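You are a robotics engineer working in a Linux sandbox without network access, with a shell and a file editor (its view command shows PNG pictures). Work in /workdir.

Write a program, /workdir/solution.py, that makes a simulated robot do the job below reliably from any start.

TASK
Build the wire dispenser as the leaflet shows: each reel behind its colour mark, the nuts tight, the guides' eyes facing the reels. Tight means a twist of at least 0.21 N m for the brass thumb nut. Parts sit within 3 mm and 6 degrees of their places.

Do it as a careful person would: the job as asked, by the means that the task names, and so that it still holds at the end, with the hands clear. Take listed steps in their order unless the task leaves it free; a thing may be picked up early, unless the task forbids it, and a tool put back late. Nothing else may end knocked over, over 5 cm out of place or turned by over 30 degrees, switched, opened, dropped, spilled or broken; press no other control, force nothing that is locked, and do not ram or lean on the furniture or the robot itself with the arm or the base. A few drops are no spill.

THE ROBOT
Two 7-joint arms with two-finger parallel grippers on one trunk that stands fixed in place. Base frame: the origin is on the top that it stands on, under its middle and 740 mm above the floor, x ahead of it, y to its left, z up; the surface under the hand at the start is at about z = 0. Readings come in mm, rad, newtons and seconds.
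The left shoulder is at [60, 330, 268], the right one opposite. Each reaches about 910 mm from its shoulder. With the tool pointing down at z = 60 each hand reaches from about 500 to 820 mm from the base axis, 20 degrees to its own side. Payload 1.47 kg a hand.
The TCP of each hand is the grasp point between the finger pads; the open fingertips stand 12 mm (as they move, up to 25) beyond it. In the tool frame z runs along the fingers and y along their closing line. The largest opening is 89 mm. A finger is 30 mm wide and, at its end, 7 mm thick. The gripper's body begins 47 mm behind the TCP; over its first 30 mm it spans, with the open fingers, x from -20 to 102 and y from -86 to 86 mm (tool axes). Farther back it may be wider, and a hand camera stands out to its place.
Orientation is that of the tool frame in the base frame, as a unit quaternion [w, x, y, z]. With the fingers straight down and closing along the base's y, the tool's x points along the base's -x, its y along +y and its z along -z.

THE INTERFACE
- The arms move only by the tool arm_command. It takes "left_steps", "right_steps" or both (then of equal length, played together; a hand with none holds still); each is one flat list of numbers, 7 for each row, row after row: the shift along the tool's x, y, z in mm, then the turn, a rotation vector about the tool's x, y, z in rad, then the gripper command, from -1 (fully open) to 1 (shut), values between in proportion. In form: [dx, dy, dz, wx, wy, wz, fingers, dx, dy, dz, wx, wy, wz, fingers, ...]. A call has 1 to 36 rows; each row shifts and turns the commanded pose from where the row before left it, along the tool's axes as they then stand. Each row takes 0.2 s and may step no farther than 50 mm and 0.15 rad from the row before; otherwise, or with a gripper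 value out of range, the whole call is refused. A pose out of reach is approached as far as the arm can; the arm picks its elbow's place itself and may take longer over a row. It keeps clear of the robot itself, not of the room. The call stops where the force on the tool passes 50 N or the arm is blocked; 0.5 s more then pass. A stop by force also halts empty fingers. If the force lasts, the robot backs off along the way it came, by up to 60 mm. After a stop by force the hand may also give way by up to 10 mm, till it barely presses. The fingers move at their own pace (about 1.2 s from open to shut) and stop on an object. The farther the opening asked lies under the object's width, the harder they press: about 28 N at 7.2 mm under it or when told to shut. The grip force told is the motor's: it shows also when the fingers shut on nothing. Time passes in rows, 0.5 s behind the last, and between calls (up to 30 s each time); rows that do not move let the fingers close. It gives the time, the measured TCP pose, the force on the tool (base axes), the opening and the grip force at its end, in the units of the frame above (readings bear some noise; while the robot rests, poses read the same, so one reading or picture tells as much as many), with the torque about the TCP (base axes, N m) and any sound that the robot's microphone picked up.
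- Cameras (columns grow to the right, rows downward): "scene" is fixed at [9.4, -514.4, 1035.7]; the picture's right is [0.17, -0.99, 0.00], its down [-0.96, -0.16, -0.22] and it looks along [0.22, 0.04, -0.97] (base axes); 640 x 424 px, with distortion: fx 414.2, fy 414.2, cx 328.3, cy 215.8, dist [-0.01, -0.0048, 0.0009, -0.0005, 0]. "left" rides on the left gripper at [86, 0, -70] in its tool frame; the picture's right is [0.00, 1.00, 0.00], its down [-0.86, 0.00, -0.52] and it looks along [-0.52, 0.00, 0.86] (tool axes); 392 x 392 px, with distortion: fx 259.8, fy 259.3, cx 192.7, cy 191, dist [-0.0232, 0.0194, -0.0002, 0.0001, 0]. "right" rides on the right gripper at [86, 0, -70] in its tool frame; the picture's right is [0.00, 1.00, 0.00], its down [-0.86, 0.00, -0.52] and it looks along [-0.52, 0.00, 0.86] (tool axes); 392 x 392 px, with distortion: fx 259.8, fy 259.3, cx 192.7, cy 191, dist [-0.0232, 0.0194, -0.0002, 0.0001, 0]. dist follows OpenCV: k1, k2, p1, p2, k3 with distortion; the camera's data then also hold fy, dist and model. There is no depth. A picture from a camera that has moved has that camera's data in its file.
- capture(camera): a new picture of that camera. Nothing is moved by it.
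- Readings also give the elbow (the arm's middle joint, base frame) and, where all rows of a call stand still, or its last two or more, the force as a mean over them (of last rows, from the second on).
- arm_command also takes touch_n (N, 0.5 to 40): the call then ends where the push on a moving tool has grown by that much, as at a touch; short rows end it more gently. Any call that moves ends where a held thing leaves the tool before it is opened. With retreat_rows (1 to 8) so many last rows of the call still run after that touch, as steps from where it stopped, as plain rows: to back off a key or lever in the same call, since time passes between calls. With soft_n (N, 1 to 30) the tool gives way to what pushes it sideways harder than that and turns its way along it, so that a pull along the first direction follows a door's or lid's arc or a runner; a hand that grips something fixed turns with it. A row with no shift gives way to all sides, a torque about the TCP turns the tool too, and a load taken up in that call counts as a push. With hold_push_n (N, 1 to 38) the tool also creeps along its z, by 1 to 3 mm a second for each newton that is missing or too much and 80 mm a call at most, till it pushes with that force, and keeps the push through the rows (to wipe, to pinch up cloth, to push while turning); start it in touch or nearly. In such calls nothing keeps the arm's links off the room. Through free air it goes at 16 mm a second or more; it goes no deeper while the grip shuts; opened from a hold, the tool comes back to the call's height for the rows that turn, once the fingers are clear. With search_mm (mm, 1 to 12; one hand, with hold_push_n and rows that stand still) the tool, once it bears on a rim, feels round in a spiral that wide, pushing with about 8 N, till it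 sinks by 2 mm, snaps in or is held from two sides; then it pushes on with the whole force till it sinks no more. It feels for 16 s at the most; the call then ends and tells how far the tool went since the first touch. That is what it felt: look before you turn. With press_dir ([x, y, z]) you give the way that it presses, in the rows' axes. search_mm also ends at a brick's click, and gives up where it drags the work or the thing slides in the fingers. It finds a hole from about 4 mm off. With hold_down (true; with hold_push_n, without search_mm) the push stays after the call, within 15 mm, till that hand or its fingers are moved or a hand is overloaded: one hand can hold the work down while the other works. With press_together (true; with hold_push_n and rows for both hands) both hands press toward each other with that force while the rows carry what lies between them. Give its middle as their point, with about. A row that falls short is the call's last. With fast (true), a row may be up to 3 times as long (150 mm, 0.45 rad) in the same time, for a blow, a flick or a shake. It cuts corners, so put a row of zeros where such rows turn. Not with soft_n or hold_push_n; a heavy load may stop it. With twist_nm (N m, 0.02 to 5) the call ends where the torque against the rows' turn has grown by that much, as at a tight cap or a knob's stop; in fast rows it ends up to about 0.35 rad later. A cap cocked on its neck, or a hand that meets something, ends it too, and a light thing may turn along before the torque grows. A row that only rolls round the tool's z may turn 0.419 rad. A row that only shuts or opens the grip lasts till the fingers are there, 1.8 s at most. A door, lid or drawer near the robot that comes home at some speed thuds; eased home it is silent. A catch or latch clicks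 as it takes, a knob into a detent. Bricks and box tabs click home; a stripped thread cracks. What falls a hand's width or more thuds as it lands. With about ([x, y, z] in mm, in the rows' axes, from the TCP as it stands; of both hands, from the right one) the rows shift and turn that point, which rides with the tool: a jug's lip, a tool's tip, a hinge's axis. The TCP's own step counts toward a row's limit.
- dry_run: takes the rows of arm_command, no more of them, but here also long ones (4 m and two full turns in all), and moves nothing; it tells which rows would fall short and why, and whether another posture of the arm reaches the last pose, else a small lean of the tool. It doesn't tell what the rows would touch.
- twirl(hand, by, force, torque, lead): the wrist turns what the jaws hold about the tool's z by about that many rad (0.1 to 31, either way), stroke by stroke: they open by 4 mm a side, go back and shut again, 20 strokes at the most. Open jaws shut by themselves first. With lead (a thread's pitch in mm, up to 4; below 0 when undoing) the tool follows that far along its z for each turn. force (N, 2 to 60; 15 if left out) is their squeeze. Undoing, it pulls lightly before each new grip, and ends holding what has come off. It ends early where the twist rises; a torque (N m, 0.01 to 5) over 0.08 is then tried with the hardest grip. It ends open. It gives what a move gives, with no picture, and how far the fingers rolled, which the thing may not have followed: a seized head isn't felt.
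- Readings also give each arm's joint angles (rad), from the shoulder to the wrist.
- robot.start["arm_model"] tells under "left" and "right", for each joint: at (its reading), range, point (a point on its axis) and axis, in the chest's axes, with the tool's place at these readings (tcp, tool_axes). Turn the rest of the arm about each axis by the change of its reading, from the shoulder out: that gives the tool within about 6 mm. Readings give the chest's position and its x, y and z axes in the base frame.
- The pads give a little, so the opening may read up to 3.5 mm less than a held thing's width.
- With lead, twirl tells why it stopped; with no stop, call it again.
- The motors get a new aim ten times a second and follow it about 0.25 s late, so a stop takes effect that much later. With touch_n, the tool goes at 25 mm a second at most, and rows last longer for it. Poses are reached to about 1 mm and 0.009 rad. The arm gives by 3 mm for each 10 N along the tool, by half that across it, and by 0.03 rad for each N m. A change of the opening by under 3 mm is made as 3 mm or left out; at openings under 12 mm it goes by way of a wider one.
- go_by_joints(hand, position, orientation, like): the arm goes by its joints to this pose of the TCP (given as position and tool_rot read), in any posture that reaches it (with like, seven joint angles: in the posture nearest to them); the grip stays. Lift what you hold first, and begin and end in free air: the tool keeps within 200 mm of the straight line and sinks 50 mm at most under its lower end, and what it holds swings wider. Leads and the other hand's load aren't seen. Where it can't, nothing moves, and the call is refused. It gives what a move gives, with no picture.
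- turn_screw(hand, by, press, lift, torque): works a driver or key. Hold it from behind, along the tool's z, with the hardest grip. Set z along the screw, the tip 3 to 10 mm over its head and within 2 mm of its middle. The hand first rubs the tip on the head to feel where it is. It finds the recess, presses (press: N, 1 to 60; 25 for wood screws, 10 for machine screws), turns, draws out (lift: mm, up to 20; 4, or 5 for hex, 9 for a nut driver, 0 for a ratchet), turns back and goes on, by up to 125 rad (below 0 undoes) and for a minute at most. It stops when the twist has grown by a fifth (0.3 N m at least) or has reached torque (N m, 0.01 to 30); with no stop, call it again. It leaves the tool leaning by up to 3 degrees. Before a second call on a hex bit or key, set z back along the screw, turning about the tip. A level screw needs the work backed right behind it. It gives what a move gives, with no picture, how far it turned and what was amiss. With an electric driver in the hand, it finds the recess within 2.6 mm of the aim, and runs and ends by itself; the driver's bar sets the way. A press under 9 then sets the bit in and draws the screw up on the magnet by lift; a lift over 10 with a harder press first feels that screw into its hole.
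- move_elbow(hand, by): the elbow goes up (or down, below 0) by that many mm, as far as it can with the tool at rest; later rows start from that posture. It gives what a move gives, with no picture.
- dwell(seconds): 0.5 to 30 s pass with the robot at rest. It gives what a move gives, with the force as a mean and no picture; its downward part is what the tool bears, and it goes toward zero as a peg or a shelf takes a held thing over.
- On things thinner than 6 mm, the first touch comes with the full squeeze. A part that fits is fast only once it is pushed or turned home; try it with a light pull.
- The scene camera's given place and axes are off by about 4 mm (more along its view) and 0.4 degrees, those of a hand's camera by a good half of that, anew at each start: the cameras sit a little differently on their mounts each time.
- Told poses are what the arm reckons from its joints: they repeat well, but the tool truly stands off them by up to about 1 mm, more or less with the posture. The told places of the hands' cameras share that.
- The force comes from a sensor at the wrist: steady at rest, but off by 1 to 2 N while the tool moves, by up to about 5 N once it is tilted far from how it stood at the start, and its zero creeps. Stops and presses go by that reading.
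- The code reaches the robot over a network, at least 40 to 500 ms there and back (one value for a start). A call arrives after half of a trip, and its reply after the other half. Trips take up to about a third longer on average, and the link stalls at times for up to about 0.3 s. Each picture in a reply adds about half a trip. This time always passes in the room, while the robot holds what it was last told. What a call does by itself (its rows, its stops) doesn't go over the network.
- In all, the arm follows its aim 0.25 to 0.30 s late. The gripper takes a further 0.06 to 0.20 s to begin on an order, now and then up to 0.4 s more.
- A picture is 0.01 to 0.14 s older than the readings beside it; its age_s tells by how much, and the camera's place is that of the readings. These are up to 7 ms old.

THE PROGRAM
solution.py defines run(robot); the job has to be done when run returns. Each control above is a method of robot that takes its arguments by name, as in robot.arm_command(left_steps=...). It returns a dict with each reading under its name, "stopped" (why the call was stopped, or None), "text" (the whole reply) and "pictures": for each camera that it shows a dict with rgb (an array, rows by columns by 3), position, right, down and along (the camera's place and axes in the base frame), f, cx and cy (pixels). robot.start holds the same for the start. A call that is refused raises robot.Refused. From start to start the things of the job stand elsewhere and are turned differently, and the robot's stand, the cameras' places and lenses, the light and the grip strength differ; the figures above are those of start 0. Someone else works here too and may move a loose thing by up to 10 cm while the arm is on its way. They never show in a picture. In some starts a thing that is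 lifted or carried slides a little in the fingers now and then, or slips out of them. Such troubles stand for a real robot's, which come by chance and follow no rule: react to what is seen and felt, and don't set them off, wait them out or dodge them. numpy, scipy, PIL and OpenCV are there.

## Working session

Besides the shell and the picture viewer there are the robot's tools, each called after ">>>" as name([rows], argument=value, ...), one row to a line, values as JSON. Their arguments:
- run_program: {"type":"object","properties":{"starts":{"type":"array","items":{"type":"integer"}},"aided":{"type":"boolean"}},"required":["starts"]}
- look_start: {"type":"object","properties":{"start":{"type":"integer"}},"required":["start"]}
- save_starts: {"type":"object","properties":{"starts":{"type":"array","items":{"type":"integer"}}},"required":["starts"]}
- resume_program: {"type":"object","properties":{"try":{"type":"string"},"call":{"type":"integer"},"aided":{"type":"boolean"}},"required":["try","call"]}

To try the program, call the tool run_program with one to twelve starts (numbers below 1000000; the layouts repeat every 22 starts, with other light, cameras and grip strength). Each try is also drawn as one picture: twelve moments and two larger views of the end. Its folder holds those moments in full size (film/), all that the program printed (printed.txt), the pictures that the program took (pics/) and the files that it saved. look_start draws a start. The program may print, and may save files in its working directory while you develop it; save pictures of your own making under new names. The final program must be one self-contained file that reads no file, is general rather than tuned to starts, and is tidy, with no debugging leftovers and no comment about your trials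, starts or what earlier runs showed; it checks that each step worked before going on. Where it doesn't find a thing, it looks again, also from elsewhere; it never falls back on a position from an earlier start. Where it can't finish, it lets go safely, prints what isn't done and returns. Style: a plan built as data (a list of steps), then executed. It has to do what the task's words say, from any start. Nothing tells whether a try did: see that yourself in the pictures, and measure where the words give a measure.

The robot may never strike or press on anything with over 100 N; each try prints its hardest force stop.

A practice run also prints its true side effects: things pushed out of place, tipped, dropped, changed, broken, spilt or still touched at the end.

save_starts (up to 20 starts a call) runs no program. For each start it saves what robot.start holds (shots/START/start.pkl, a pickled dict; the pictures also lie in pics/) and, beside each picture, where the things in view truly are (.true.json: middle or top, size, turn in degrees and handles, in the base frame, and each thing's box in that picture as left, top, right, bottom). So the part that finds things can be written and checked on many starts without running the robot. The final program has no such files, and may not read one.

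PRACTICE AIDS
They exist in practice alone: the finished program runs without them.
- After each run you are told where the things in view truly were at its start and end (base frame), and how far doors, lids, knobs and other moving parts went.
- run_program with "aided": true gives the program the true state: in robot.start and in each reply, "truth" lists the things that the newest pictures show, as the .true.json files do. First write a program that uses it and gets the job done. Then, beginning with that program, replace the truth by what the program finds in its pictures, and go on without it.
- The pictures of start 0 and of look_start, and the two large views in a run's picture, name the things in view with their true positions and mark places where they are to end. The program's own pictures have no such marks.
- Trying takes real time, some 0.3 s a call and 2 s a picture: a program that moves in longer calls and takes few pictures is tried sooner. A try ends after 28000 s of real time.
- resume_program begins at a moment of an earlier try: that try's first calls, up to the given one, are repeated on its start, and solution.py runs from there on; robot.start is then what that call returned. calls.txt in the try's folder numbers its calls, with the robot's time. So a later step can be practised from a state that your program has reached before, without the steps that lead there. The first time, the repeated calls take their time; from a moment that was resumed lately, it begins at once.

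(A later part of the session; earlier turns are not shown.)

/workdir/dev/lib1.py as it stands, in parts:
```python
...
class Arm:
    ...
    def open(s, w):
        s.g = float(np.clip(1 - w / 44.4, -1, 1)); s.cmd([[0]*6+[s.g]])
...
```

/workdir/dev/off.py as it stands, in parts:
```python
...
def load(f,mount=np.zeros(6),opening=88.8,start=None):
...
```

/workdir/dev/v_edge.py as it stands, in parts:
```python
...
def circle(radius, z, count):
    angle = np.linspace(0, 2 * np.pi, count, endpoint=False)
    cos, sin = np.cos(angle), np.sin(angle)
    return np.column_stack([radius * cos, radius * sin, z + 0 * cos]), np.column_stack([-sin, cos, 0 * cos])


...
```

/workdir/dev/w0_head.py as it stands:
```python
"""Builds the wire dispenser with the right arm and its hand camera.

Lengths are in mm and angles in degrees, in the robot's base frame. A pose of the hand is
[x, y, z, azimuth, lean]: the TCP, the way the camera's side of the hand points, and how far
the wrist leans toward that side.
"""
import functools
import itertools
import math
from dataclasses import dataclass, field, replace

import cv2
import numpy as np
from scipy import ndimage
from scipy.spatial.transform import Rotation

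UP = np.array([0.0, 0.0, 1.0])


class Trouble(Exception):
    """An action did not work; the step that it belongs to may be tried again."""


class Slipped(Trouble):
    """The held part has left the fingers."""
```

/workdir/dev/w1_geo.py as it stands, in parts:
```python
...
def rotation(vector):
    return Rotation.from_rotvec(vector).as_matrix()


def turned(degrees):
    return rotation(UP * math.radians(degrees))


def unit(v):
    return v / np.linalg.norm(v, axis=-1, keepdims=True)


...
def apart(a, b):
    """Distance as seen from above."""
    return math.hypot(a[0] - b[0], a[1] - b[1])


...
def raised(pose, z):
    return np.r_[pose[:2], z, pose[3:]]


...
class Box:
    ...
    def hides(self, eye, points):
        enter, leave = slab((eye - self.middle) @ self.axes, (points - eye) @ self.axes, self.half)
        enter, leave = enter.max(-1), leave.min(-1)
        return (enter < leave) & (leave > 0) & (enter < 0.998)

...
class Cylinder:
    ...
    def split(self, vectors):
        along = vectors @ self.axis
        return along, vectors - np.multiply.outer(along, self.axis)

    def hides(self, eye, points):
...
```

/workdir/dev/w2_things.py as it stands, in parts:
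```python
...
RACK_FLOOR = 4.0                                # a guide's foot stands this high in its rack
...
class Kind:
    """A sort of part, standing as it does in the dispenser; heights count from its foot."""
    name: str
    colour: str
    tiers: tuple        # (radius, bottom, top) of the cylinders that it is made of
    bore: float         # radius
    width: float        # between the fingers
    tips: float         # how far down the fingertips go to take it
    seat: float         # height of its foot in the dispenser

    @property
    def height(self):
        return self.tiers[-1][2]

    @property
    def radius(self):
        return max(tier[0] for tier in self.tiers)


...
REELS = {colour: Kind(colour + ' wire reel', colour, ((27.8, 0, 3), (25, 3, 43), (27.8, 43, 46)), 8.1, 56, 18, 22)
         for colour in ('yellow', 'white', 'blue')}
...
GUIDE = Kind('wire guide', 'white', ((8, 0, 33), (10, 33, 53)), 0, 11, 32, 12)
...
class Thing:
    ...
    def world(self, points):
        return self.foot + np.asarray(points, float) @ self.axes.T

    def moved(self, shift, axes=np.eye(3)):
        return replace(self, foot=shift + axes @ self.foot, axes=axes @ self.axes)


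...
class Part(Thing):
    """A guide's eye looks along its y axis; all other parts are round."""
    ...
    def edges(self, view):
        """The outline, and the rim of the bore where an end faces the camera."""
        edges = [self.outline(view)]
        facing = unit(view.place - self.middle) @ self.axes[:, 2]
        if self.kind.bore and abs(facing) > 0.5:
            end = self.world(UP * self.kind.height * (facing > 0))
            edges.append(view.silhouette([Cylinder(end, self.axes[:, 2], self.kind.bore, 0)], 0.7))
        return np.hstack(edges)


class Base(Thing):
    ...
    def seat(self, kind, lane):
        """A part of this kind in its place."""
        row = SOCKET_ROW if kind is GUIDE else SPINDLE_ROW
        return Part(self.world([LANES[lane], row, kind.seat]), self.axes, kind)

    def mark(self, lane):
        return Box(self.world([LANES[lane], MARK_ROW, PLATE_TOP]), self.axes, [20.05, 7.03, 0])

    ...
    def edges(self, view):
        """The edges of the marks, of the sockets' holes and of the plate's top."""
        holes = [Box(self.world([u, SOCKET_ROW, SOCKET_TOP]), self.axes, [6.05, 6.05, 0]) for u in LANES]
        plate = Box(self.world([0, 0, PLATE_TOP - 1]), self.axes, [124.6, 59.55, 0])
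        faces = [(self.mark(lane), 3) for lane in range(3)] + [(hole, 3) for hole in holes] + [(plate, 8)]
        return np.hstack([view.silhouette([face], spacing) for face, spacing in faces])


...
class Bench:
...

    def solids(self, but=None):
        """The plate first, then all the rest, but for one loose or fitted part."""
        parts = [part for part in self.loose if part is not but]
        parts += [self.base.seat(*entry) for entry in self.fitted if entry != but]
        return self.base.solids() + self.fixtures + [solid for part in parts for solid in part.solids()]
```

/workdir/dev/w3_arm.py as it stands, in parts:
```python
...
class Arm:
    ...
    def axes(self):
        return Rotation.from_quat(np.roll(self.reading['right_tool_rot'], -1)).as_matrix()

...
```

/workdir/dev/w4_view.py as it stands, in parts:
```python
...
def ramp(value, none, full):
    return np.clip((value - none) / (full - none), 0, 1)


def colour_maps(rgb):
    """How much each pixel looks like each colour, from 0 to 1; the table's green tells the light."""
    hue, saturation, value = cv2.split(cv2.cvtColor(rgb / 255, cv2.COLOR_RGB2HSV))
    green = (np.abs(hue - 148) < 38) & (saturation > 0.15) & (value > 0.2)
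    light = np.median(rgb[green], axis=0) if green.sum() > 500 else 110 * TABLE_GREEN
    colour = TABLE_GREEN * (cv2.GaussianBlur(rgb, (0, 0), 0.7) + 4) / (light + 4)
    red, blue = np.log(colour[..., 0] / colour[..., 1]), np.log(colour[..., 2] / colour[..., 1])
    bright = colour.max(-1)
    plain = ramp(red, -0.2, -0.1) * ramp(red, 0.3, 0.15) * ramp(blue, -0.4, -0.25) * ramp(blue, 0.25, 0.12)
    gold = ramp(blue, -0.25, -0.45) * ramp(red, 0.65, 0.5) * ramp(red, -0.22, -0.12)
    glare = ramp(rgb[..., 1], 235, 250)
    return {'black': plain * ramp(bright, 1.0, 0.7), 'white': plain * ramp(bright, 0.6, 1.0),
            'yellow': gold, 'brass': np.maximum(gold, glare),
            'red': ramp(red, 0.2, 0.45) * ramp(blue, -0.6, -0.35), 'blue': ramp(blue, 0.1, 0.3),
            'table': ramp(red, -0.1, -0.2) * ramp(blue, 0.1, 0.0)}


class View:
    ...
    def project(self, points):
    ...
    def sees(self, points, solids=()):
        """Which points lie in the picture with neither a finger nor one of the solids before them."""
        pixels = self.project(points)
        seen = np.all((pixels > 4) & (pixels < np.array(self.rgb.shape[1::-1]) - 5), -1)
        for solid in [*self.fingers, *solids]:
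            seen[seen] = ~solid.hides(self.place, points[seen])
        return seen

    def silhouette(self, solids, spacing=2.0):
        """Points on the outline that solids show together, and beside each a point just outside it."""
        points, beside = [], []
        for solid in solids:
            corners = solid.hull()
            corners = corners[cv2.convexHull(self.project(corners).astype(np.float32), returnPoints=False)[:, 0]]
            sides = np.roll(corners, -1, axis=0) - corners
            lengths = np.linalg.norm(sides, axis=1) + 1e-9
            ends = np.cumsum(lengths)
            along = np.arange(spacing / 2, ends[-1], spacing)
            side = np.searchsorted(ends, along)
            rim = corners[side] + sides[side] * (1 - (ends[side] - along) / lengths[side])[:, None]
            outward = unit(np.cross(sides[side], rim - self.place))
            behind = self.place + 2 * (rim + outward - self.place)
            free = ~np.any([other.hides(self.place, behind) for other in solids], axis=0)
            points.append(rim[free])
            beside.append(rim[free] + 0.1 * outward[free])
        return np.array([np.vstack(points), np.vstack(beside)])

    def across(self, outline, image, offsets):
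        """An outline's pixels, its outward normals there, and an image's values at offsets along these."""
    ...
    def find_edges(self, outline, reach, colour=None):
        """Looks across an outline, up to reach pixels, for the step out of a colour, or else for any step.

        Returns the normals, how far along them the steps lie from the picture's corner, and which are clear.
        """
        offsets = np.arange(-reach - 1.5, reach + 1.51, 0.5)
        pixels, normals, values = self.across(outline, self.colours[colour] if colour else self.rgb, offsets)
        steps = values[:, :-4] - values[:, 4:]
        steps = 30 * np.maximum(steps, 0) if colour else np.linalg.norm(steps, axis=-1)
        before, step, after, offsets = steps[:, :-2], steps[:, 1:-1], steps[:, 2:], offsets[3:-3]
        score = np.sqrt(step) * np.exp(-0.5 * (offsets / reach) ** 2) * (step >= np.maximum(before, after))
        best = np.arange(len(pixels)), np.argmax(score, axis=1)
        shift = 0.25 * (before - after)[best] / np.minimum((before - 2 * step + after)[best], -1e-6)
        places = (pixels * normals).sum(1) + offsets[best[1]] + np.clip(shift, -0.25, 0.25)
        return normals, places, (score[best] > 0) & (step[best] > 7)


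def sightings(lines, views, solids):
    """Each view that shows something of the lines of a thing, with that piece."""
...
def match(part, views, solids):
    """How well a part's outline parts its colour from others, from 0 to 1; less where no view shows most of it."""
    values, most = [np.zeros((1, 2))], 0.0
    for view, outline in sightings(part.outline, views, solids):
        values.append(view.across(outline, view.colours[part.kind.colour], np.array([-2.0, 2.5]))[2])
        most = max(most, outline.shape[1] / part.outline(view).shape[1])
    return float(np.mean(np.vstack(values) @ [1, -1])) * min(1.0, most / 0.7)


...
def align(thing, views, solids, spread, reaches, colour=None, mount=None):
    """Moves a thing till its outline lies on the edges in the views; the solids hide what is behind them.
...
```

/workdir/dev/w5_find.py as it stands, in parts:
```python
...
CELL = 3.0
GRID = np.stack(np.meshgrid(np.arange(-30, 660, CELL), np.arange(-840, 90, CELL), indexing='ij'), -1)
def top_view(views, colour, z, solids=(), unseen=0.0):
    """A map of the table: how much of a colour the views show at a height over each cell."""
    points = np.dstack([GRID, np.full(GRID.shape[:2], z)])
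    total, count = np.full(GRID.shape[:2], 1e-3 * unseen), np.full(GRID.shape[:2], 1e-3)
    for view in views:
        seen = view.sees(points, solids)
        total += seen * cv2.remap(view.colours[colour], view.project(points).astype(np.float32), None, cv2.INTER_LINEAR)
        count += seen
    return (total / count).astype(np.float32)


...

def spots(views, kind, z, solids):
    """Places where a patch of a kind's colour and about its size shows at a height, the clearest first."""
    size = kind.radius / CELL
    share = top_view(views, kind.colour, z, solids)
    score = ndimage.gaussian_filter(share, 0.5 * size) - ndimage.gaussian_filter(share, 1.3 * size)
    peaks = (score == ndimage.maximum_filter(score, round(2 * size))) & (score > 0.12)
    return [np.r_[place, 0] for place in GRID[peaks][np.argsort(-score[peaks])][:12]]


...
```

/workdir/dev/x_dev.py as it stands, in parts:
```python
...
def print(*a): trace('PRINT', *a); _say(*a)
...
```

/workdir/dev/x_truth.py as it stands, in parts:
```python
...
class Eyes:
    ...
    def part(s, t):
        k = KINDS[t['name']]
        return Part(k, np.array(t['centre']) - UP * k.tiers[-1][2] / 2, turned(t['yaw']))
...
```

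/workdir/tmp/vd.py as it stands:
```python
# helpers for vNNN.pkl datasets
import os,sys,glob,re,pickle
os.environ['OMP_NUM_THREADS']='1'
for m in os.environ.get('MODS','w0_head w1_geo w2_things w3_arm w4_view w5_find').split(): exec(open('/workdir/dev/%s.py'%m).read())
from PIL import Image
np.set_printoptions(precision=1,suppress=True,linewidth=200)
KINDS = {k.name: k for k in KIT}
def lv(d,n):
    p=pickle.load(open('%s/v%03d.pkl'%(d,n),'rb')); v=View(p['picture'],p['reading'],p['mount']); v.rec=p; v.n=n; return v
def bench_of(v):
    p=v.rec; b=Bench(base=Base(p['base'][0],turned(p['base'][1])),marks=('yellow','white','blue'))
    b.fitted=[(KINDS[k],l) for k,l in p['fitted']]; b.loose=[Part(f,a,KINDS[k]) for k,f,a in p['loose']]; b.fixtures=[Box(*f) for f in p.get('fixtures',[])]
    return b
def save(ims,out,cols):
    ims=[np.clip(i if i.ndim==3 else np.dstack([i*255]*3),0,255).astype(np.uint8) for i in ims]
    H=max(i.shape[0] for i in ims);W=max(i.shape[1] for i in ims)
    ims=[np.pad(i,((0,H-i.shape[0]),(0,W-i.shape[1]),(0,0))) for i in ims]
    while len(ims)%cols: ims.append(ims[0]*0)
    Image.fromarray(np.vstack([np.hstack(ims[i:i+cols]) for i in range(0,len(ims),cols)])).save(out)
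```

```bash
cd /workdir
cat >> tmp/vd.py <<'EOF'
def drops():
    out=[]
    for f in sorted(glob.glob('/workdir/runs/021_*/drops.pkl')):
        for i,d in enumerate(pickle.load(open(f,'rb'))):
            t=d['truth']; d['dir']=os.path.dirname(f); d['id']='%s.%d'%(f.split('start')[1][:2],i)
            if t and (t['tilt']>3 or abs(t['foot_top_z'][0]-12*(t['foot_top_z'][0]>6))<1 and d['kind'] not in('wire guide','brake hub')): out.append(d)
    return out
def crop(v,centre,things=(),half=40,S=3,text=''):
    im=cv2.resize(np.pad(v.rgb,((200,200),(200,200),(0,0))),None,fx=S,fy=S,interpolation=cv2.INTER_CUBIC)
    for p,c in zip(things,((255,0,255),(0,255,255),(255,255,0))):
        o=p.edges(v)[0]
        for q in np.round((v.project(o)+200.5)*S-0.5).astype(int): cv2.circle(im,tuple(map(int,q)),1,c,-1)
    c=np.clip(v.project(np.array(centre,float))+200,half,790-half).astype(int)
    im=np.ascontiguousarray(im[(c[1]-half)*S:(c[1]+half)*S,(c[0]-half)*S:(c[0]+half)*S])
    cv2.putText(im,text,(2,12),0,0.45,(0,255,255),1); return im
EOF
cat > tmp/t12.py <<'EOF'
exec(open('/workdir/tmp/vd.py').read())
ims=[]
for d in drops():
    if d['close']: ims.append(crop(lv(d['dir'],d['close'][1]),d['truth']['centre'],half=45,S=2,text=d['id']+' %d'%d['truth']['tilt']))
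print(len(ims)); save(ims,'tmp/a.png',8)
EOF
python tmp/t12.py
```

```text
44
```

View /workdir/tmp/a.png

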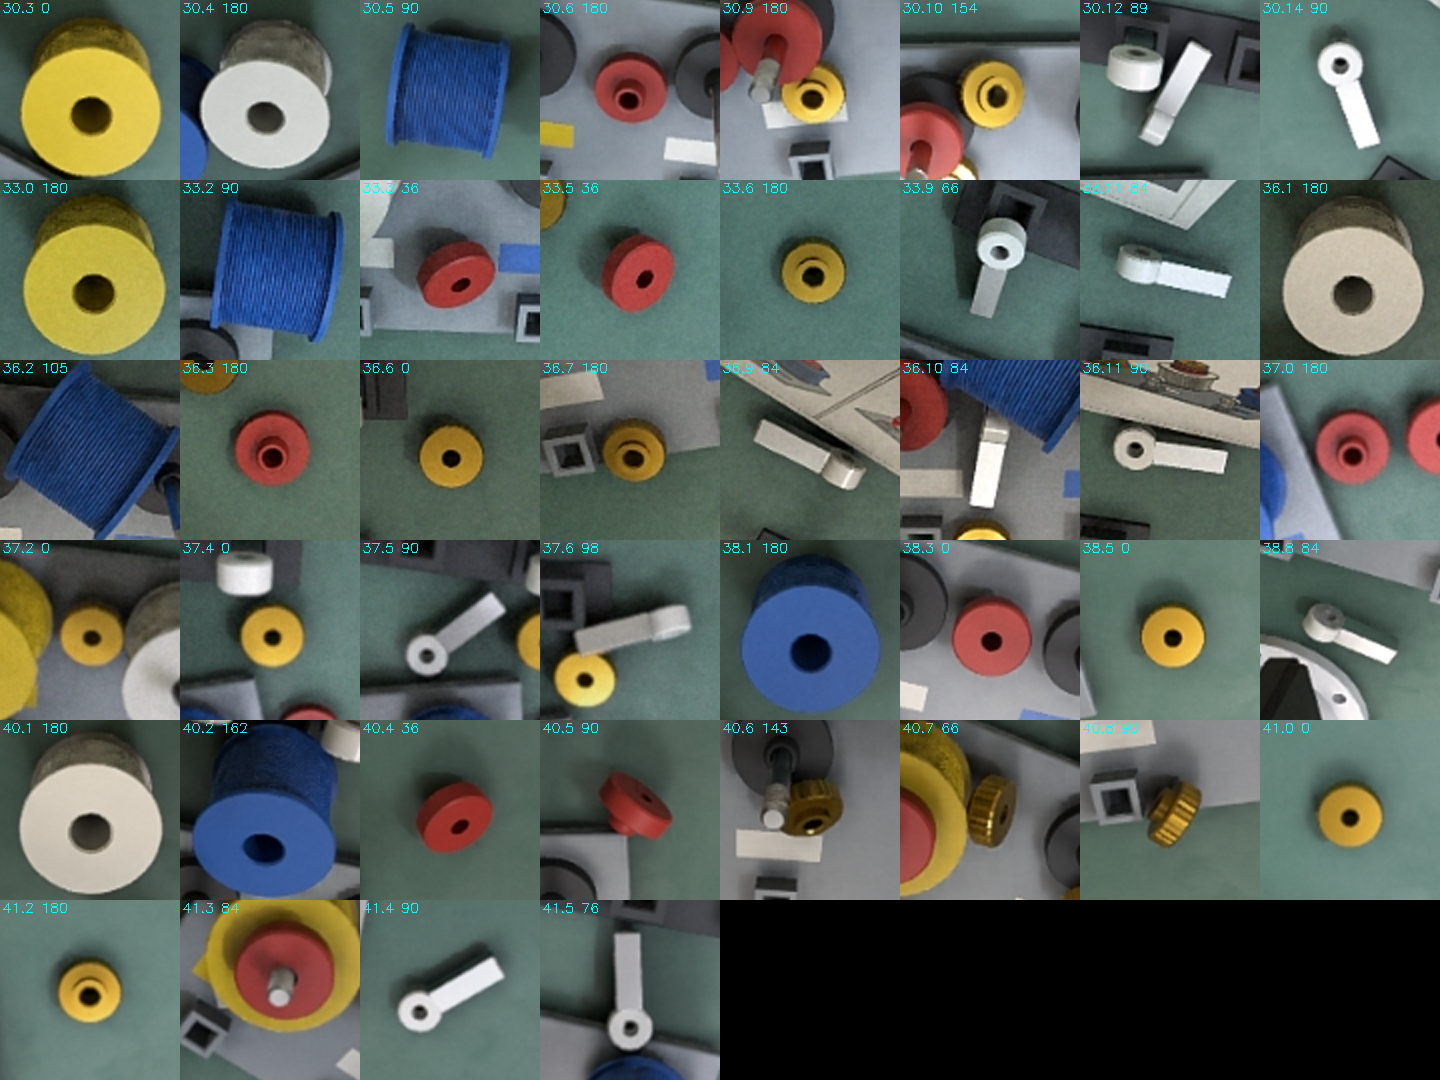

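```bash
cd /workdir; cp -r dev dev_bak_020; python - <<'EOF'
import re
s=open('dev/w4_view.py').read()
s=s.replace("""            'table': ramp(red, -0.1, -0.2) * ramp(blue, 0.1, 0.0)}
""","""            'table': ramp(red, -0.1, -0.2) * ramp(blue, 0.1, 0.0),
            'pale': np.log(colour[..., 0]) + 3 * (red - blue), 'dark': -np.log(bright)}
""")
s=s.replace('''    def silhouette(self, solids, spacing=2.0):''','''    def covered(self, solids):
        """Which pixels show one of the solids."""
        height, width = self.rgb.shape[:2]
        pixels = np.dstack(np.meshgrid(np.arange(0.5, width, 2), np.arange(0.5, height, 2)))
        lens = np.vstack([np.c_[np.diag(self.focal), self.centre], UP])
        flat = cv2.undistortPoints(pixels.reshape(-1, 1, 2), lens, self.dist)[:, 0]
        rays = unit(np.c_[flat, np.ones(len(flat))] @ self.axes)
        hit = np.zeros(len(rays), bool)
        for solid in solids:
            way = solid.middle - self.place
            near = (rays @ way) ** 2 > way @ way - solid.reach ** 2
            hit[near] |= solid.hides(self.place, self.place + 2000 * rays[near])
        return cv2.resize(hit.reshape(pixels.shape[:2]).astype(np.uint8), (width, height)) > 0

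    def without(self, colour, alike, plate):
        """This view with a colour unknown wherever a known thing may show it, and told from the grey of the plate."""
        known = ndimage.binary_dilation(self.covered(self.fingers + alike), iterations=2)
        on_plate = ndimage.binary_dilation(self.covered([plate]), iterations=2)
        likeness, bare = self.colours[colour], on_plate & ~known & (self.colours['white'] + self.colours['black'] > 0.5)
        if colour in ('white', 'black') and bare.sum() > 50:
            level = self.colours['pale' if colour == 'white' else 'dark']
            likeness = np.where(on_plate, ramp(level - np.median(level[bare]), 0.15, 0.5), likeness)
        view = copy.copy(self)
        view.colours = {colour: np.where(known, np.float32('nan'), likeness)}
        return view

    def silhouette(self, solids, spacing=2.0):''')
s=s.replace("steps = 30 * np.maximum(steps, 0) if colour","steps = 30 * np.fmax(steps, 0) if colour")
s=s.replace('''    values, most = [np.zeros((1, 2))], 0.0
    for view, outline in sightings(part.outline, views, solids):
        values.append(view.across(outline, view.colours[part.kind.colour], np.array([-2.0, 2.5]))[2])
        most = max(most, outline.shape[1] / part.outline(view).shape[1])
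    return float(np.mean(np.vstack(values) @ [1, -1])) * min(1.0, most / 0.7)''','''    steps, most = [0.0], 0.0
    for view, outline in sightings(part.outline, views, solids):
        step = view.across(outline, view.colours[part.kind.colour], np.array([-2.0, 2.5]))[2] @ [1, -1]
        steps += list(step[np.isfinite(step)])
        most = max(most, np.isfinite(step).sum() / part.outline(view).shape[1])
    return float(np.mean(steps)) * min(1.0, most / 0.6)''')
open('dev/w4_view.py','w').write(s)
s=open('dev/w0_head.py').read()
s=s.replace("import functools","import copy\nimport functools")
open('dev/w0_head.py','w').write(s)

s=open('dev/w2_things.py').read()
s=s.replace('''        """The outline, and the rim of the bore where an end faces the camera."""
        edges = [self.outline(view)]
        facing = unit(view.place - self.middle) @ self.axes[:, 2]
        if self.kind.bore and abs(facing) > 0.5:
            end = self.world(UP * self.kind.height * (facing > 0))
            edges.append(view.silhouette([Cylinder(end, self.axes[:, 2], self.kind.bore, 0)], 0.7))
        return np.hstack(edges)''','''        """The outline, and the rims of bore and boss where an end faces the camera."""
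        edges = [self.outline(view)]
        facing = unit(view.place - self.middle) @ self.axes[:, 2]
        if self.kind.bore and abs(facing) > 0.5:
            end, rim = self.world(UP * self.kind.height * (facing > 0)), self.kind.tiers[-int(facing > 0)][0]
            for radius in [self.kind.bore] + [rim] * (rim < 10):
                edges.append(view.silhouette([Cylinder(end, self.axes[:, 2], radius, 0)], radius / 6))
        return np.hstack(edges)''')
s=s.replace('''    def solids(self, but=None):
        """The plate first, then all the rest, but for one loose or fitted part."""
        parts = [part for part in self.loose if part is not but]
        parts += [self.base.seat(*entry) for entry in self.fitted if entry != but]
        return self.base.solids() + self.fixtures + [solid for part in parts for solid in part.solids()]''','''    def parts(self, but=None):
        """All parts, but for one loose or fitted one."""
        return ([part for part in self.loose if part is not but]
                + [self.base.seat(*entry) for entry in self.fitted if entry != but])

    def solids(self, but=None):
        """The plate first, then all the rest."""
        return self.base.solids() + self.fixtures + [solid for part in self.parts(but) for solid in part.solids()]

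    def alike(self, colour, but=None):
        """The solids that could be taken for a part of a colour."""
        colours = ('yellow', 'brass') if colour in ('yellow', 'brass') else (colour,)
        marks = [self.base.mark(lane) for lane, mark in enumerate(self.marks) if mark in colours]
        parts = [solid for part in self.parts(but) if part.kind.colour in colours for solid in part.solids()]
        return self.base.solids()[1:] + self.fixtures + marks + parts''')
open('dev/w2_things.py','w').write(s)

s=open('dev/w5_find.py').read()
s=s.replace('''        seen = view.sees(points, solids)
        total += seen * cv2.remap(view.colours[colour], view.project(points).astype(np.float32), None, cv2.INTER_LINEAR)
        count += seen''','''        values = cv2.remap(view.colours[colour], view.project(points).astype(np.float32), None, cv2.INTER_LINEAR)
        seen = view.sees(points, solids) & np.isfinite(values)
        total += np.where(seen, values, 0)
        count += seen''')
open('dev/w5_find.py','w').write(s)
EOF
cat > tmp/t13.py <<'EOF'
exec(open('/workdir/tmp/vd.py').read())
COLUMN=[Cylinder([60,-330,0], UP, 66, 15), Cylinder([60,-330,0], UP, 48, 330)]
ims=[]
for d in drops():
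    if d['id'] in ('30.9','36.10','41.3','41.5','40.7','38.8','36.11'):
        for n in d['close'][0:3:2]:
            v=lv(d['dir'],n); b=bench_of(v); k=KINDS[d['kind']]
            w=v.without(k.colour,COLUMN+b.alike(k.colour),b.base.solids()[0]); m=w.colours[k.colour]
            im=np.dstack([np.nan_to_num(m,nan=0.1),np.nan_to_num(m,nan=0.1),np.nan_to_num(m,nan=0.5)])*255
            ims+=[cv2.resize(v.rgb,None,fx=.7,fy=.7),cv2.resize(im,None,fx=.7,fy=.7)]
save(ims,'tmp/a.png',4)
EOF
python tmp/t13.py
```

```text
(no output)
```

View /workdir/tmp/a.png

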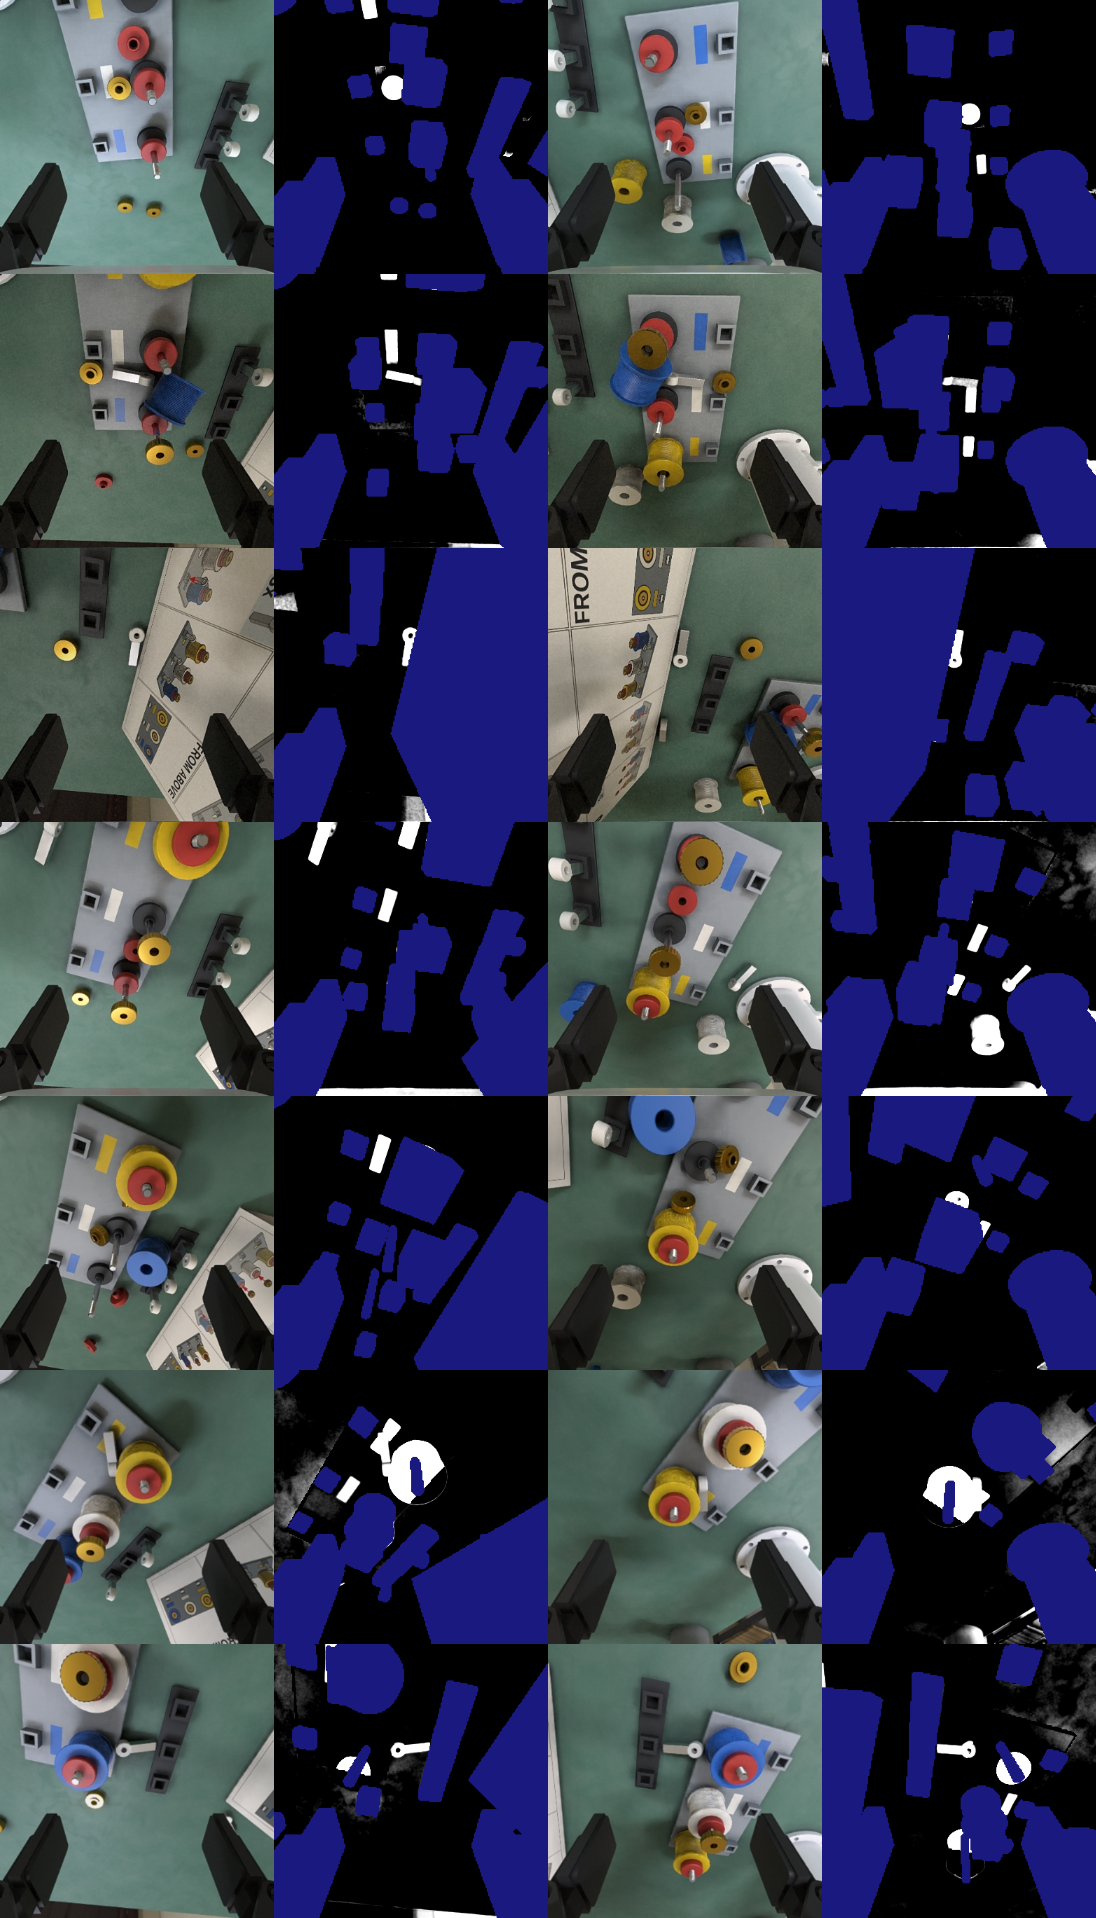

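```bash
cd /workdir; python - <<'EOF'
s=open('dev/w4_view.py').read()
s=s.replace('''        likeness, bare = self.colours[colour], on_plate & ~known & (self.colours['white'] + self.colours['black'] > 0.5)
''','''        likeness, plain = self.colours[colour], self.colours['plain']
        bare = on_plate & ~known & (plain > 0.5)
''')
s=s.replace("np.where(on_plate, ramp(level - np.median(level[bare]), 0.15, 0.5), likeness)","np.where(on_plate, plain * ramp(level - np.median(level[bare]), 0.15, 0.5), likeness)")
s=s.replace("""            'pale': np.log""","""            'plain': plain, 'pale': np.log""")
open('dev/w4_view.py','w').write(s)
s=open('dev/w2_things.py').read()
s=s.replace("[20.05, 7.03, 0])","[20.05, 7.03, 0.01])")
open('dev/w2_things.py','w').write(s)
s=open('dev/w5_find.py').read()
i=s.index('def spots(')
s=s[:i]+'''def spots(views, kind, heights):
    """Points at these heights where a patch of a kind's colour and about its size shows, the clearest first."""
    size = kind.radius / CELL
    share = np.dstack([top_view(views, kind.colour, z) for z in heights])
    near, wide = (ndimage.gaussian_filter(share, (spread * size, spread * size, 0)) for spread in (0.5, 1.3))
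    score = near - wide
    peaks = (score == ndimage.maximum_filter(score, (round(2 * size),) * 2 + (2 * len(heights),))) & (score > 0.1)
    cells = np.argwhere(peaks)[np.argsort(-score[peaks])]
    return [np.r_[GRID[row, column], heights[level]] for row, column, level in cells[:12]]


def rated(guess, views, solids, spread, reaches):
    """A guess aligned with the views, and how well it matches them."""
    part, support = align(guess, views, solids, spread, reaches, guess.kind.colour)
    return part, math.sqrt(max(0.0, match(part, views, solids)) * support)


def standing(kind, spot, views, solids):
    """A part that stands at a spot as the kit was laid out."""
    if kind is GUIDE:
        guesses = [Part(raised(spot, RACK_FLOOR), turned(yaw), kind) for yaw in (0, 45, 90, 135)]
    else:
        guesses = [Part(raised(spot, 0), np.eye(3), kind)]
    spread = (6, 6, 0, 0, 0, 30 * (kind is GUIDE))
    return max((rated(guess, views, solids, spread, (6, 4, 3, 2, 2)) for guess in guesses), key=quality_of)


def quality_of(found):
    return found[1]


def fallen(kind, spot, views, solids):
    """A part that rests at a spot in any way."""
    ways = [(0, 0), *itertools.product(range(0, 360, 45), (45, 90, 135)), (0, 180)]
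    if kind is GUIDE:
        ways = [(0, 0), *itertools.product(range(0, 360, 20), [90])]
    guesses = []
    for (yaw, tilt), roll in itertools.product(ways, (0, 90) if kind is GUIDE else (0,)):
        part = Part(np.zeros(3), turned(yaw) @ rotation([math.radians(tilt), 0, 0]) @ turned(roll), kind)
        guesses.append(part.moved(spot - part.bulk.middle))
    found = sorted((rated(guess, views, solids, (8, 8, 8, 20, 20, 20), (9, 6, 4)) for guess in guesses), key=quality_of)
    found = [rated(part, views, solids, (3, 3, 3, 10, 10, 10), (4, 3, 2, 2)) for part, _ in found[-6:]]
    return max(found, key=quality_of)
'''
s=s.replace("""np.full(GRID.shape[:2], 1e-3 * unseen), np.full(GRID.shape[:2], 1e-3)""","""np.full(GRID.shape[:2], 0.3 * unseen), np.full(GRID.shape[:2], 0.3)""")
open('dev/w5_find.py','w').write(s)
s=open('dev/w2_things.py').read()
s=s.replace('''    @property
    def lowest(self):''','''    @property
    def bulk(self):
        """The solid that the part is best held by."""
        return self.solids()[1] if self.kind in REELS.values() else max(self.solids(), key=lambda solid: solid.girth)

    @property
    def lowest(self):''')
open('dev/w2_things.py','w').write(s)
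EOF
cat > tmp/t14.py <<'EOF'
exec(open('/workdir/tmp/vd.py').read())
import time
COLUMN=[Cylinder([60,-330,0], UP, 66, 15), Cylinder([60,-330,0], UP, 48, 330)]
ims=[]
D=drops(); D=D[int(sys.argv[1])::2] if len(sys.argv)<3 else [d for d in D if d['id'] in sys.argv[2:]]
for d in D:
    k=KINDS[d['kind']]; t=d['truth']; c=np.array(t['centre']); t0=time.time()
    far=[lv(d['dir'],n) for n in d['far']]; close=[lv(d['dir'],n) for n in d['close']]; b=bench_of(far[0])
    f=lambda vs:[v.without(k.colour,COLUMN+b.alike(k.colour),b.base.solids()[0]) for v in vs]
    far,close=f(far),f(close); H=k.radius/2+np.array([0,12,25,50,75])
    S=spots(far,k,H); dist=[apart(s,c) for s in S]; r=next((i for i,x in enumerate(dist) if x<28),None)
    S2=spots(close,k,H); s=min(S2,key=lambda s:apart(s,c)) if S2 else c; t1=time.time()
    p,q=fallen(k,s,close,COLUMN+b.solids()[1:])
    print('%-6s %-16s far rank %s of %d; spot %s | err %s tilt %.0f true %d q %.2f low %.1f (%.1f %.1f s)'%(d['id'],k.name,r,len(S),s-c,p.middle-c,p.tilt,t['tilt'],q,p.lowest,t1-t0,time.time()-t1),flush=True)
    ims+=[crop(v,c,[p],text=d['id']) for v in close[:4:2]]
save(ims,'tmp/a%s.png'%sys.argv[1],8 if len(ims)>12 else 4)
EOF
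(python tmp/t14.py 0 > tmp/o0.txt 2>&1 & python tmp/t14.py 1 > tmp/o1.txt 2>&1; wait); cat tmp/o0.txt tmp/o1.txt
```

```text
30.3   yellow wire reel far rank 0 of 1; spot [-1.   1.  15.9] | err [-1.1 -0.6 -0.4] tilt 0 true 0 q 0.92 low -0.5 (1.5 1.9 s)
30.5   blue wire reel   far rank 0 of 3; spot [-1.   0.  10.9] | err [-1.2 -0.6 -0.4] tilt 90 true 90 q 0.95 low -0.2 (1.4 1.9 s)
30.9   brass thumb nut  far rank 0 of 2; spot [-3.  -2.   0.4] | err [-0.2 -0.6 -3.6] tilt 7 true 180 q 0.84 low 7.6 (1.5 1.6 s)
30.12  wire guide       far rank 0 of 12; spot [-14.   3.   7.] | err [-0.7 -0.5 -0.5] tilt 91 true 89 q 0.74 low -1.0 (1.5 1.6 s)
33.0   yellow wire reel far rank 0 of 1; spot [ 2.  -1.  15.9] | err [ 0.7 -0.6 -0.3] tilt 0 true 180 q 0.96 low -0.5 (1.4 1.9 s)
33.3   clamp hub        far rank 0 of 1; spot [-2.  -3.  -2.7] | err [ 0.8 -1.  -0.4] tilt 38 true 36 q 0.98 low 11.0 (1.4 1.3 s)
33.6   brass thumb nut  far rank 0 of 2; spot [0.  1.  0.4] | err [ 0.  -0.8 -3.9] tilt 7 true 180 q 0.84 low -4.8 (1.4 1.5 s)
33.11  wire guide       far rank 0 of 12; spot [ 1. 14.  9.] | err [-0.2 -1.  -0.7] tilt 85 true 84 q 0.72 low -1.5 (1.3 1.5 s)
36.2   blue wire reel   far rank 0 of 3; spot [-2.  -3.  -5.1] | err [-0.8 -0.4 -0. ] tilt 75 true 105 q 0.93 low 11.2 (1.4 1.8 s)
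36.6   brass thumb nut  far rank 0 of 2; spot [-2.  -1.   0.4] | err [-0.7  0.2 -0.6] tilt 1 true 0 q 0.92 low -0.7 (1.3 1.5 s)
36.9   wire guide       far rank 0 of 12; spot [-1. 15.  9.] | err [-0.1  0.5  6.4] tilt 84 true 84 q 0.68 low 5.2 (1.4 1.5 s)
36.11  wire guide       far rank 0 of 12; spot [  0. -15.  11.] | err [ 0.8 -1.3  7.3] tilt 76 true 90 q 0.66 low 0.1 (1.4 1.5 s)
37.2   brass thumb nut  far rank 0 of 1; spot [ 2.   0.  13.4] | err [-0.  -0.7 -0.1] tilt 1 true 0 q 0.89 low 11.7 (1.5 1.7 s)
37.5   wire guide       far rank 0 of 12; spot [-9.  8. 11.] | err [ 1.  -1.8  4.4] tilt 101 true 90 q 0.73 low -0.8 (1.4 1.8 s)
38.1   blue wire reel   far rank 0 of 3; spot [-2.   0.  15.9] | err [-0.7  0.1 -0.7] tilt 0 true 180 q 0.99 low -0.9 (1.4 1.8 s)
38.5   brass thumb nut  far rank 0 of 3; spot [0.  1.  0.4] | err [-0.9  0.1 -0.4] tilt 2 true 0 q 0.94 low -0.6 (1.3 1.5 s)
40.1   white wire reel  far rank 0 of 12; spot [ 1.   0.  15.9] | err [-0.2  0.7 -0. ] tilt 0 true 180 q 0.93 low -0.1 (1.4 1.8 s)
40.4   clamp hub        far rank 0 of 1; spot [-3.   0.  -2.7] | err [-0.4  0.9 -0.6] tilt 38 true 36 q 0.98 low -1.1 (1.3 1.4 s)
40.6   brass thumb nut  far rank 0 of 1; spot [ 1.   2.  -5.6] | err [0.2 1.2 0.1] tilt 143 true 143 q 0.85 low 10.9 (1.4 1.6 s)
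40.8   brass thumb nut  far rank 0 of 1; spot [-2.   1.   6.4] | err [-0.1  1.  -0.2] tilt 90 true 90 q 0.83 low 11.0 (1.4 1.5 s)
41.2   brass thumb nut  far rank 0 of 1; spot [-1.   2.   0.4] | err [-0.2  1.3 -3.9] tilt 11 true 180 q 0.82 low -5.1 (1.4 1.8 s)
41.4   wire guide       far rank 1 of 12; spot [-10.  12.  11.] | err [ 1.2  1.  -0.7] tilt 92 true 90 q 0.75 low -2.2 (1.4 2.0 s)
30.4   white wire reel  far rank 0 of 12; spot [ 4.  -2.  15.9] | err [-0.5 -0.8 -0.4] tilt 0 true 180 q 0.88 low -0.5 (1.4 1.8 s)
30.6   clamp hub        far rank 0 of 1; spot [ 0.   2.  -0.7] | err [-0.8  0.1 -0.6] tilt 179 true 180 q 0.88 low 11.3 (1.5 1.3 s)
30.10  brass thumb nut  far rank 0 of 1; spot [ 1.  -6.  -4.6] | err [-2.6  0.9 -2.4] tilt 34 true 154 q 0.82 low 11.0 (1.5 1.4 s)
30.14  wire guide       far rank 0 of 12; spot [ 8. 12. -1.] | err [-1.5 -0.5 -1.1] tilt 91 true 90 q 0.75 low -1.4 (1.5 1.5 s)
33.2   blue wire reel   far rank 0 of 3; spot [ 1.   0.  10.9] | err [ 0.5 -0.6 -0.4] tilt 90 true 90 q 0.94 low -0.2 (1.4 1.9 s)
33.5   clamp hub        far rank 0 of 1; spot [ 0.  -2.  -2.7] | err [ 0.1 -0.4 -0.6] tilt 38 true 36 q 0.96 low -1.2 (1.3 1.3 s)
33.9   wire guide       far rank 0 of 12; spot [0. 0. 1.] | err [ -0.9   0.5 -20. ] tilt 9 true 66 q 0.48 low -31.2 (1.4 1.6 s)
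36.1   white wire reel  far rank 0 of 12; spot [ 0.   0.  15.9] | err [-0.3 -0.7 -0.1] tilt 0 true 180 q 0.92 low -0.3 (1.4 1.8 s)
36.3   clamp hub        far rank 0 of 2; spot [ 1.   0.  -0.7] | err [ 0.3 -0.5 -0.2] tilt 179 true 180 q 0.93 low -0.4 (1.3 1.3 s)
36.7   brass thumb nut  far rank 0 of 1; spot [-1.  -2.   0.4] | err [-0.7 -0.8 -3.9] tilt 5 true 180 q 0.83 low 7.4 (1.3 1.5 s)
36.10  wire guide       far rank 0 of 12; spot [ 7.  0. 10.] | err [-10.6   1.3   9.6] tilt 81 true 84 q 0.57 low 19.5 (1.4 1.5 s)
37.0   clamp hub        far rank 0 of 1; spot [ 2.  -2.  -0.7] | err [ 0.6 -0.7  0.3] tilt 179 true 180 q 0.92 low 0.1 (1.4 1.5 s)
37.4   brass thumb nut  far rank 0 of 1; spot [-1.   1.   0.4] | err [ 0.2 -0.1 -0.4] tilt 2 true 0 q 0.92 low -0.7 (1.4 1.6 s)
37.6   wire guide       far rank 0 of 12; spot [ 1. 11. 42.] | err [ 1.  -0.2 -1.8] tilt 102 true 98 q 0.71 low -1.2 (1.4 1.7 s)
38.3   clamp hub        far rank 0 of 1; spot [-2.  -1.  12.3] | err [-1.3  0.  -0. ] tilt 1 true 0 q 0.94 low 11.9 (1.4 1.3 s)
38.8   wire guide       far rank 0 of 12; spot [ 8. 13.  9.] | err [-2.2  0.5 -1.3] tilt 80 true 84 q 0.71 low -4.3 (1.4 1.5 s)
40.2   blue wire reel   far rank 0 of 3; spot [-2.   2.   8.9] | err [-0.2  1.1 -0.1] tilt 17 true 162 q 0.94 low -0.4 (1.3 1.9 s)
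40.5   clamp hub        far rank 0 of 1; spot [ 1.  -2.   3.3] | err [ 0.1  0.7 -0. ] tilt 90 true 90 q 0.92 low 0.3 (1.3 1.3 s)
40.7   brass thumb nut  far rank 0 of 1; spot [ -1.    0.  -18.6] | err [-0.3  1.3 -0.5] tilt 66 true 66 q 0.91 low 10.9 (1.4 1.4 s)
41.0   brass thumb nut  far rank 0 of 1; spot [1.  1.  0.4] | err [ 0.3  1.  -0.6] tilt 2 true 0 q 0.93 low -0.9 (1.3 1.8 s)
41.3   wire guide       far rank None of 12; spot [ 2. -1. -3.] | err [-8.6 10.5 -2. ] tilt 89 true 84 q 0.54 low 8.1 (1.5 1.8 s)
41.5   wire guide       far rank 1 of 12; spot [-5.  0.  5.] | err [ 0.7  1.2 -0.8] tilt 77 true 76 q 0.74 low -0.1 (1.5 2.0 s)
```

```bash
cd /workdir; sed -i 's/ims+=\[crop(v,c,\[p\],text=d\[.id.\]) for v in close\[:4:2\]\]/ims+=[crop(v,c,[p],text=d["id"]) for v in (close[:4:2] if len(sys.argv)<3 else close)]/; s/8 if len(ims)>12 else 4/8 if len(ims)>16 else 4/' tmp/t14.py; python tmp/t14.py 0 30.14 33.9 36.9 36.11 37.5 38.8 41.3 36.10 30.9 33.6 | cut -c1-150
```

```text
30.9   brass thumb nut  far rank 0 of 2; spot [-3.  -2.   0.4] | err [-0.2 -0.6 -3.6] tilt 7 true 180 q 0.84 low 7.6 (1.5 1.6 s)
30.14  wire guide       far rank 0 of 12; spot [ 8. 12. -1.] | err [-1.5 -0.5 -1.1] tilt 91 true 90 q 0.75 low -1.4 (1.5 1.5 s)
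33.6   brass thumb nut  far rank 0 of 2; spot [0.  1.  0.4] | err [ 0.  -0.8 -3.9] tilt 7 true 180 q 0.84 low -4.8 (1.4 1.5 s)
33.9   wire guide       far rank 0 of 12; spot [0. 0. 1.] | err [ -0.9   0.5 -20. ] tilt 9 true 66 q 0.48 low -31.2 (1.4 1.5 s)
36.9   wire guide       far rank 0 of 12; spot [-1. 15.  9.] | err [-0.1  0.5  6.4] tilt 84 true 84 q 0.68 low 5.2 (1.4 1.5 s)
36.10  wire guide       far rank 0 of 12; spot [ 7.  0. 10.] | err [-10.6   1.3   9.6] tilt 81 true 84 q 0.57 low 19.5 (1.4 1.5 s)
36.11  wire guide       far rank 0 of 12; spot [  0. -15.  11.] | err [ 0.8 -1.3  7.3] tilt 76 true 90 q 0.66 low 0.1 (1.4 1.5 s)
37.5   wire guide       far rank 0 of 12; spot [-9.  8. 11.] | err [ 1.  -1.8  4.4] tilt 101 true 90 q 0.73 low -0.8 (1.4 1.7 s)
38.8   wire guide       far rank 0 of 12; spot [ 8. 13.  9.] | err [-2.2  0.5 -1.3] tilt 80 true 84 q 0.71 low -4.3 (1.4 1.6 s)
41.3   wire guide       far rank None of 12; spot [ 2. -1. -3.] | err [-8.6 10.5 -2. ] tilt 89 true 84 q 0.54 low 8.1 (1.5 1.8 s)
```

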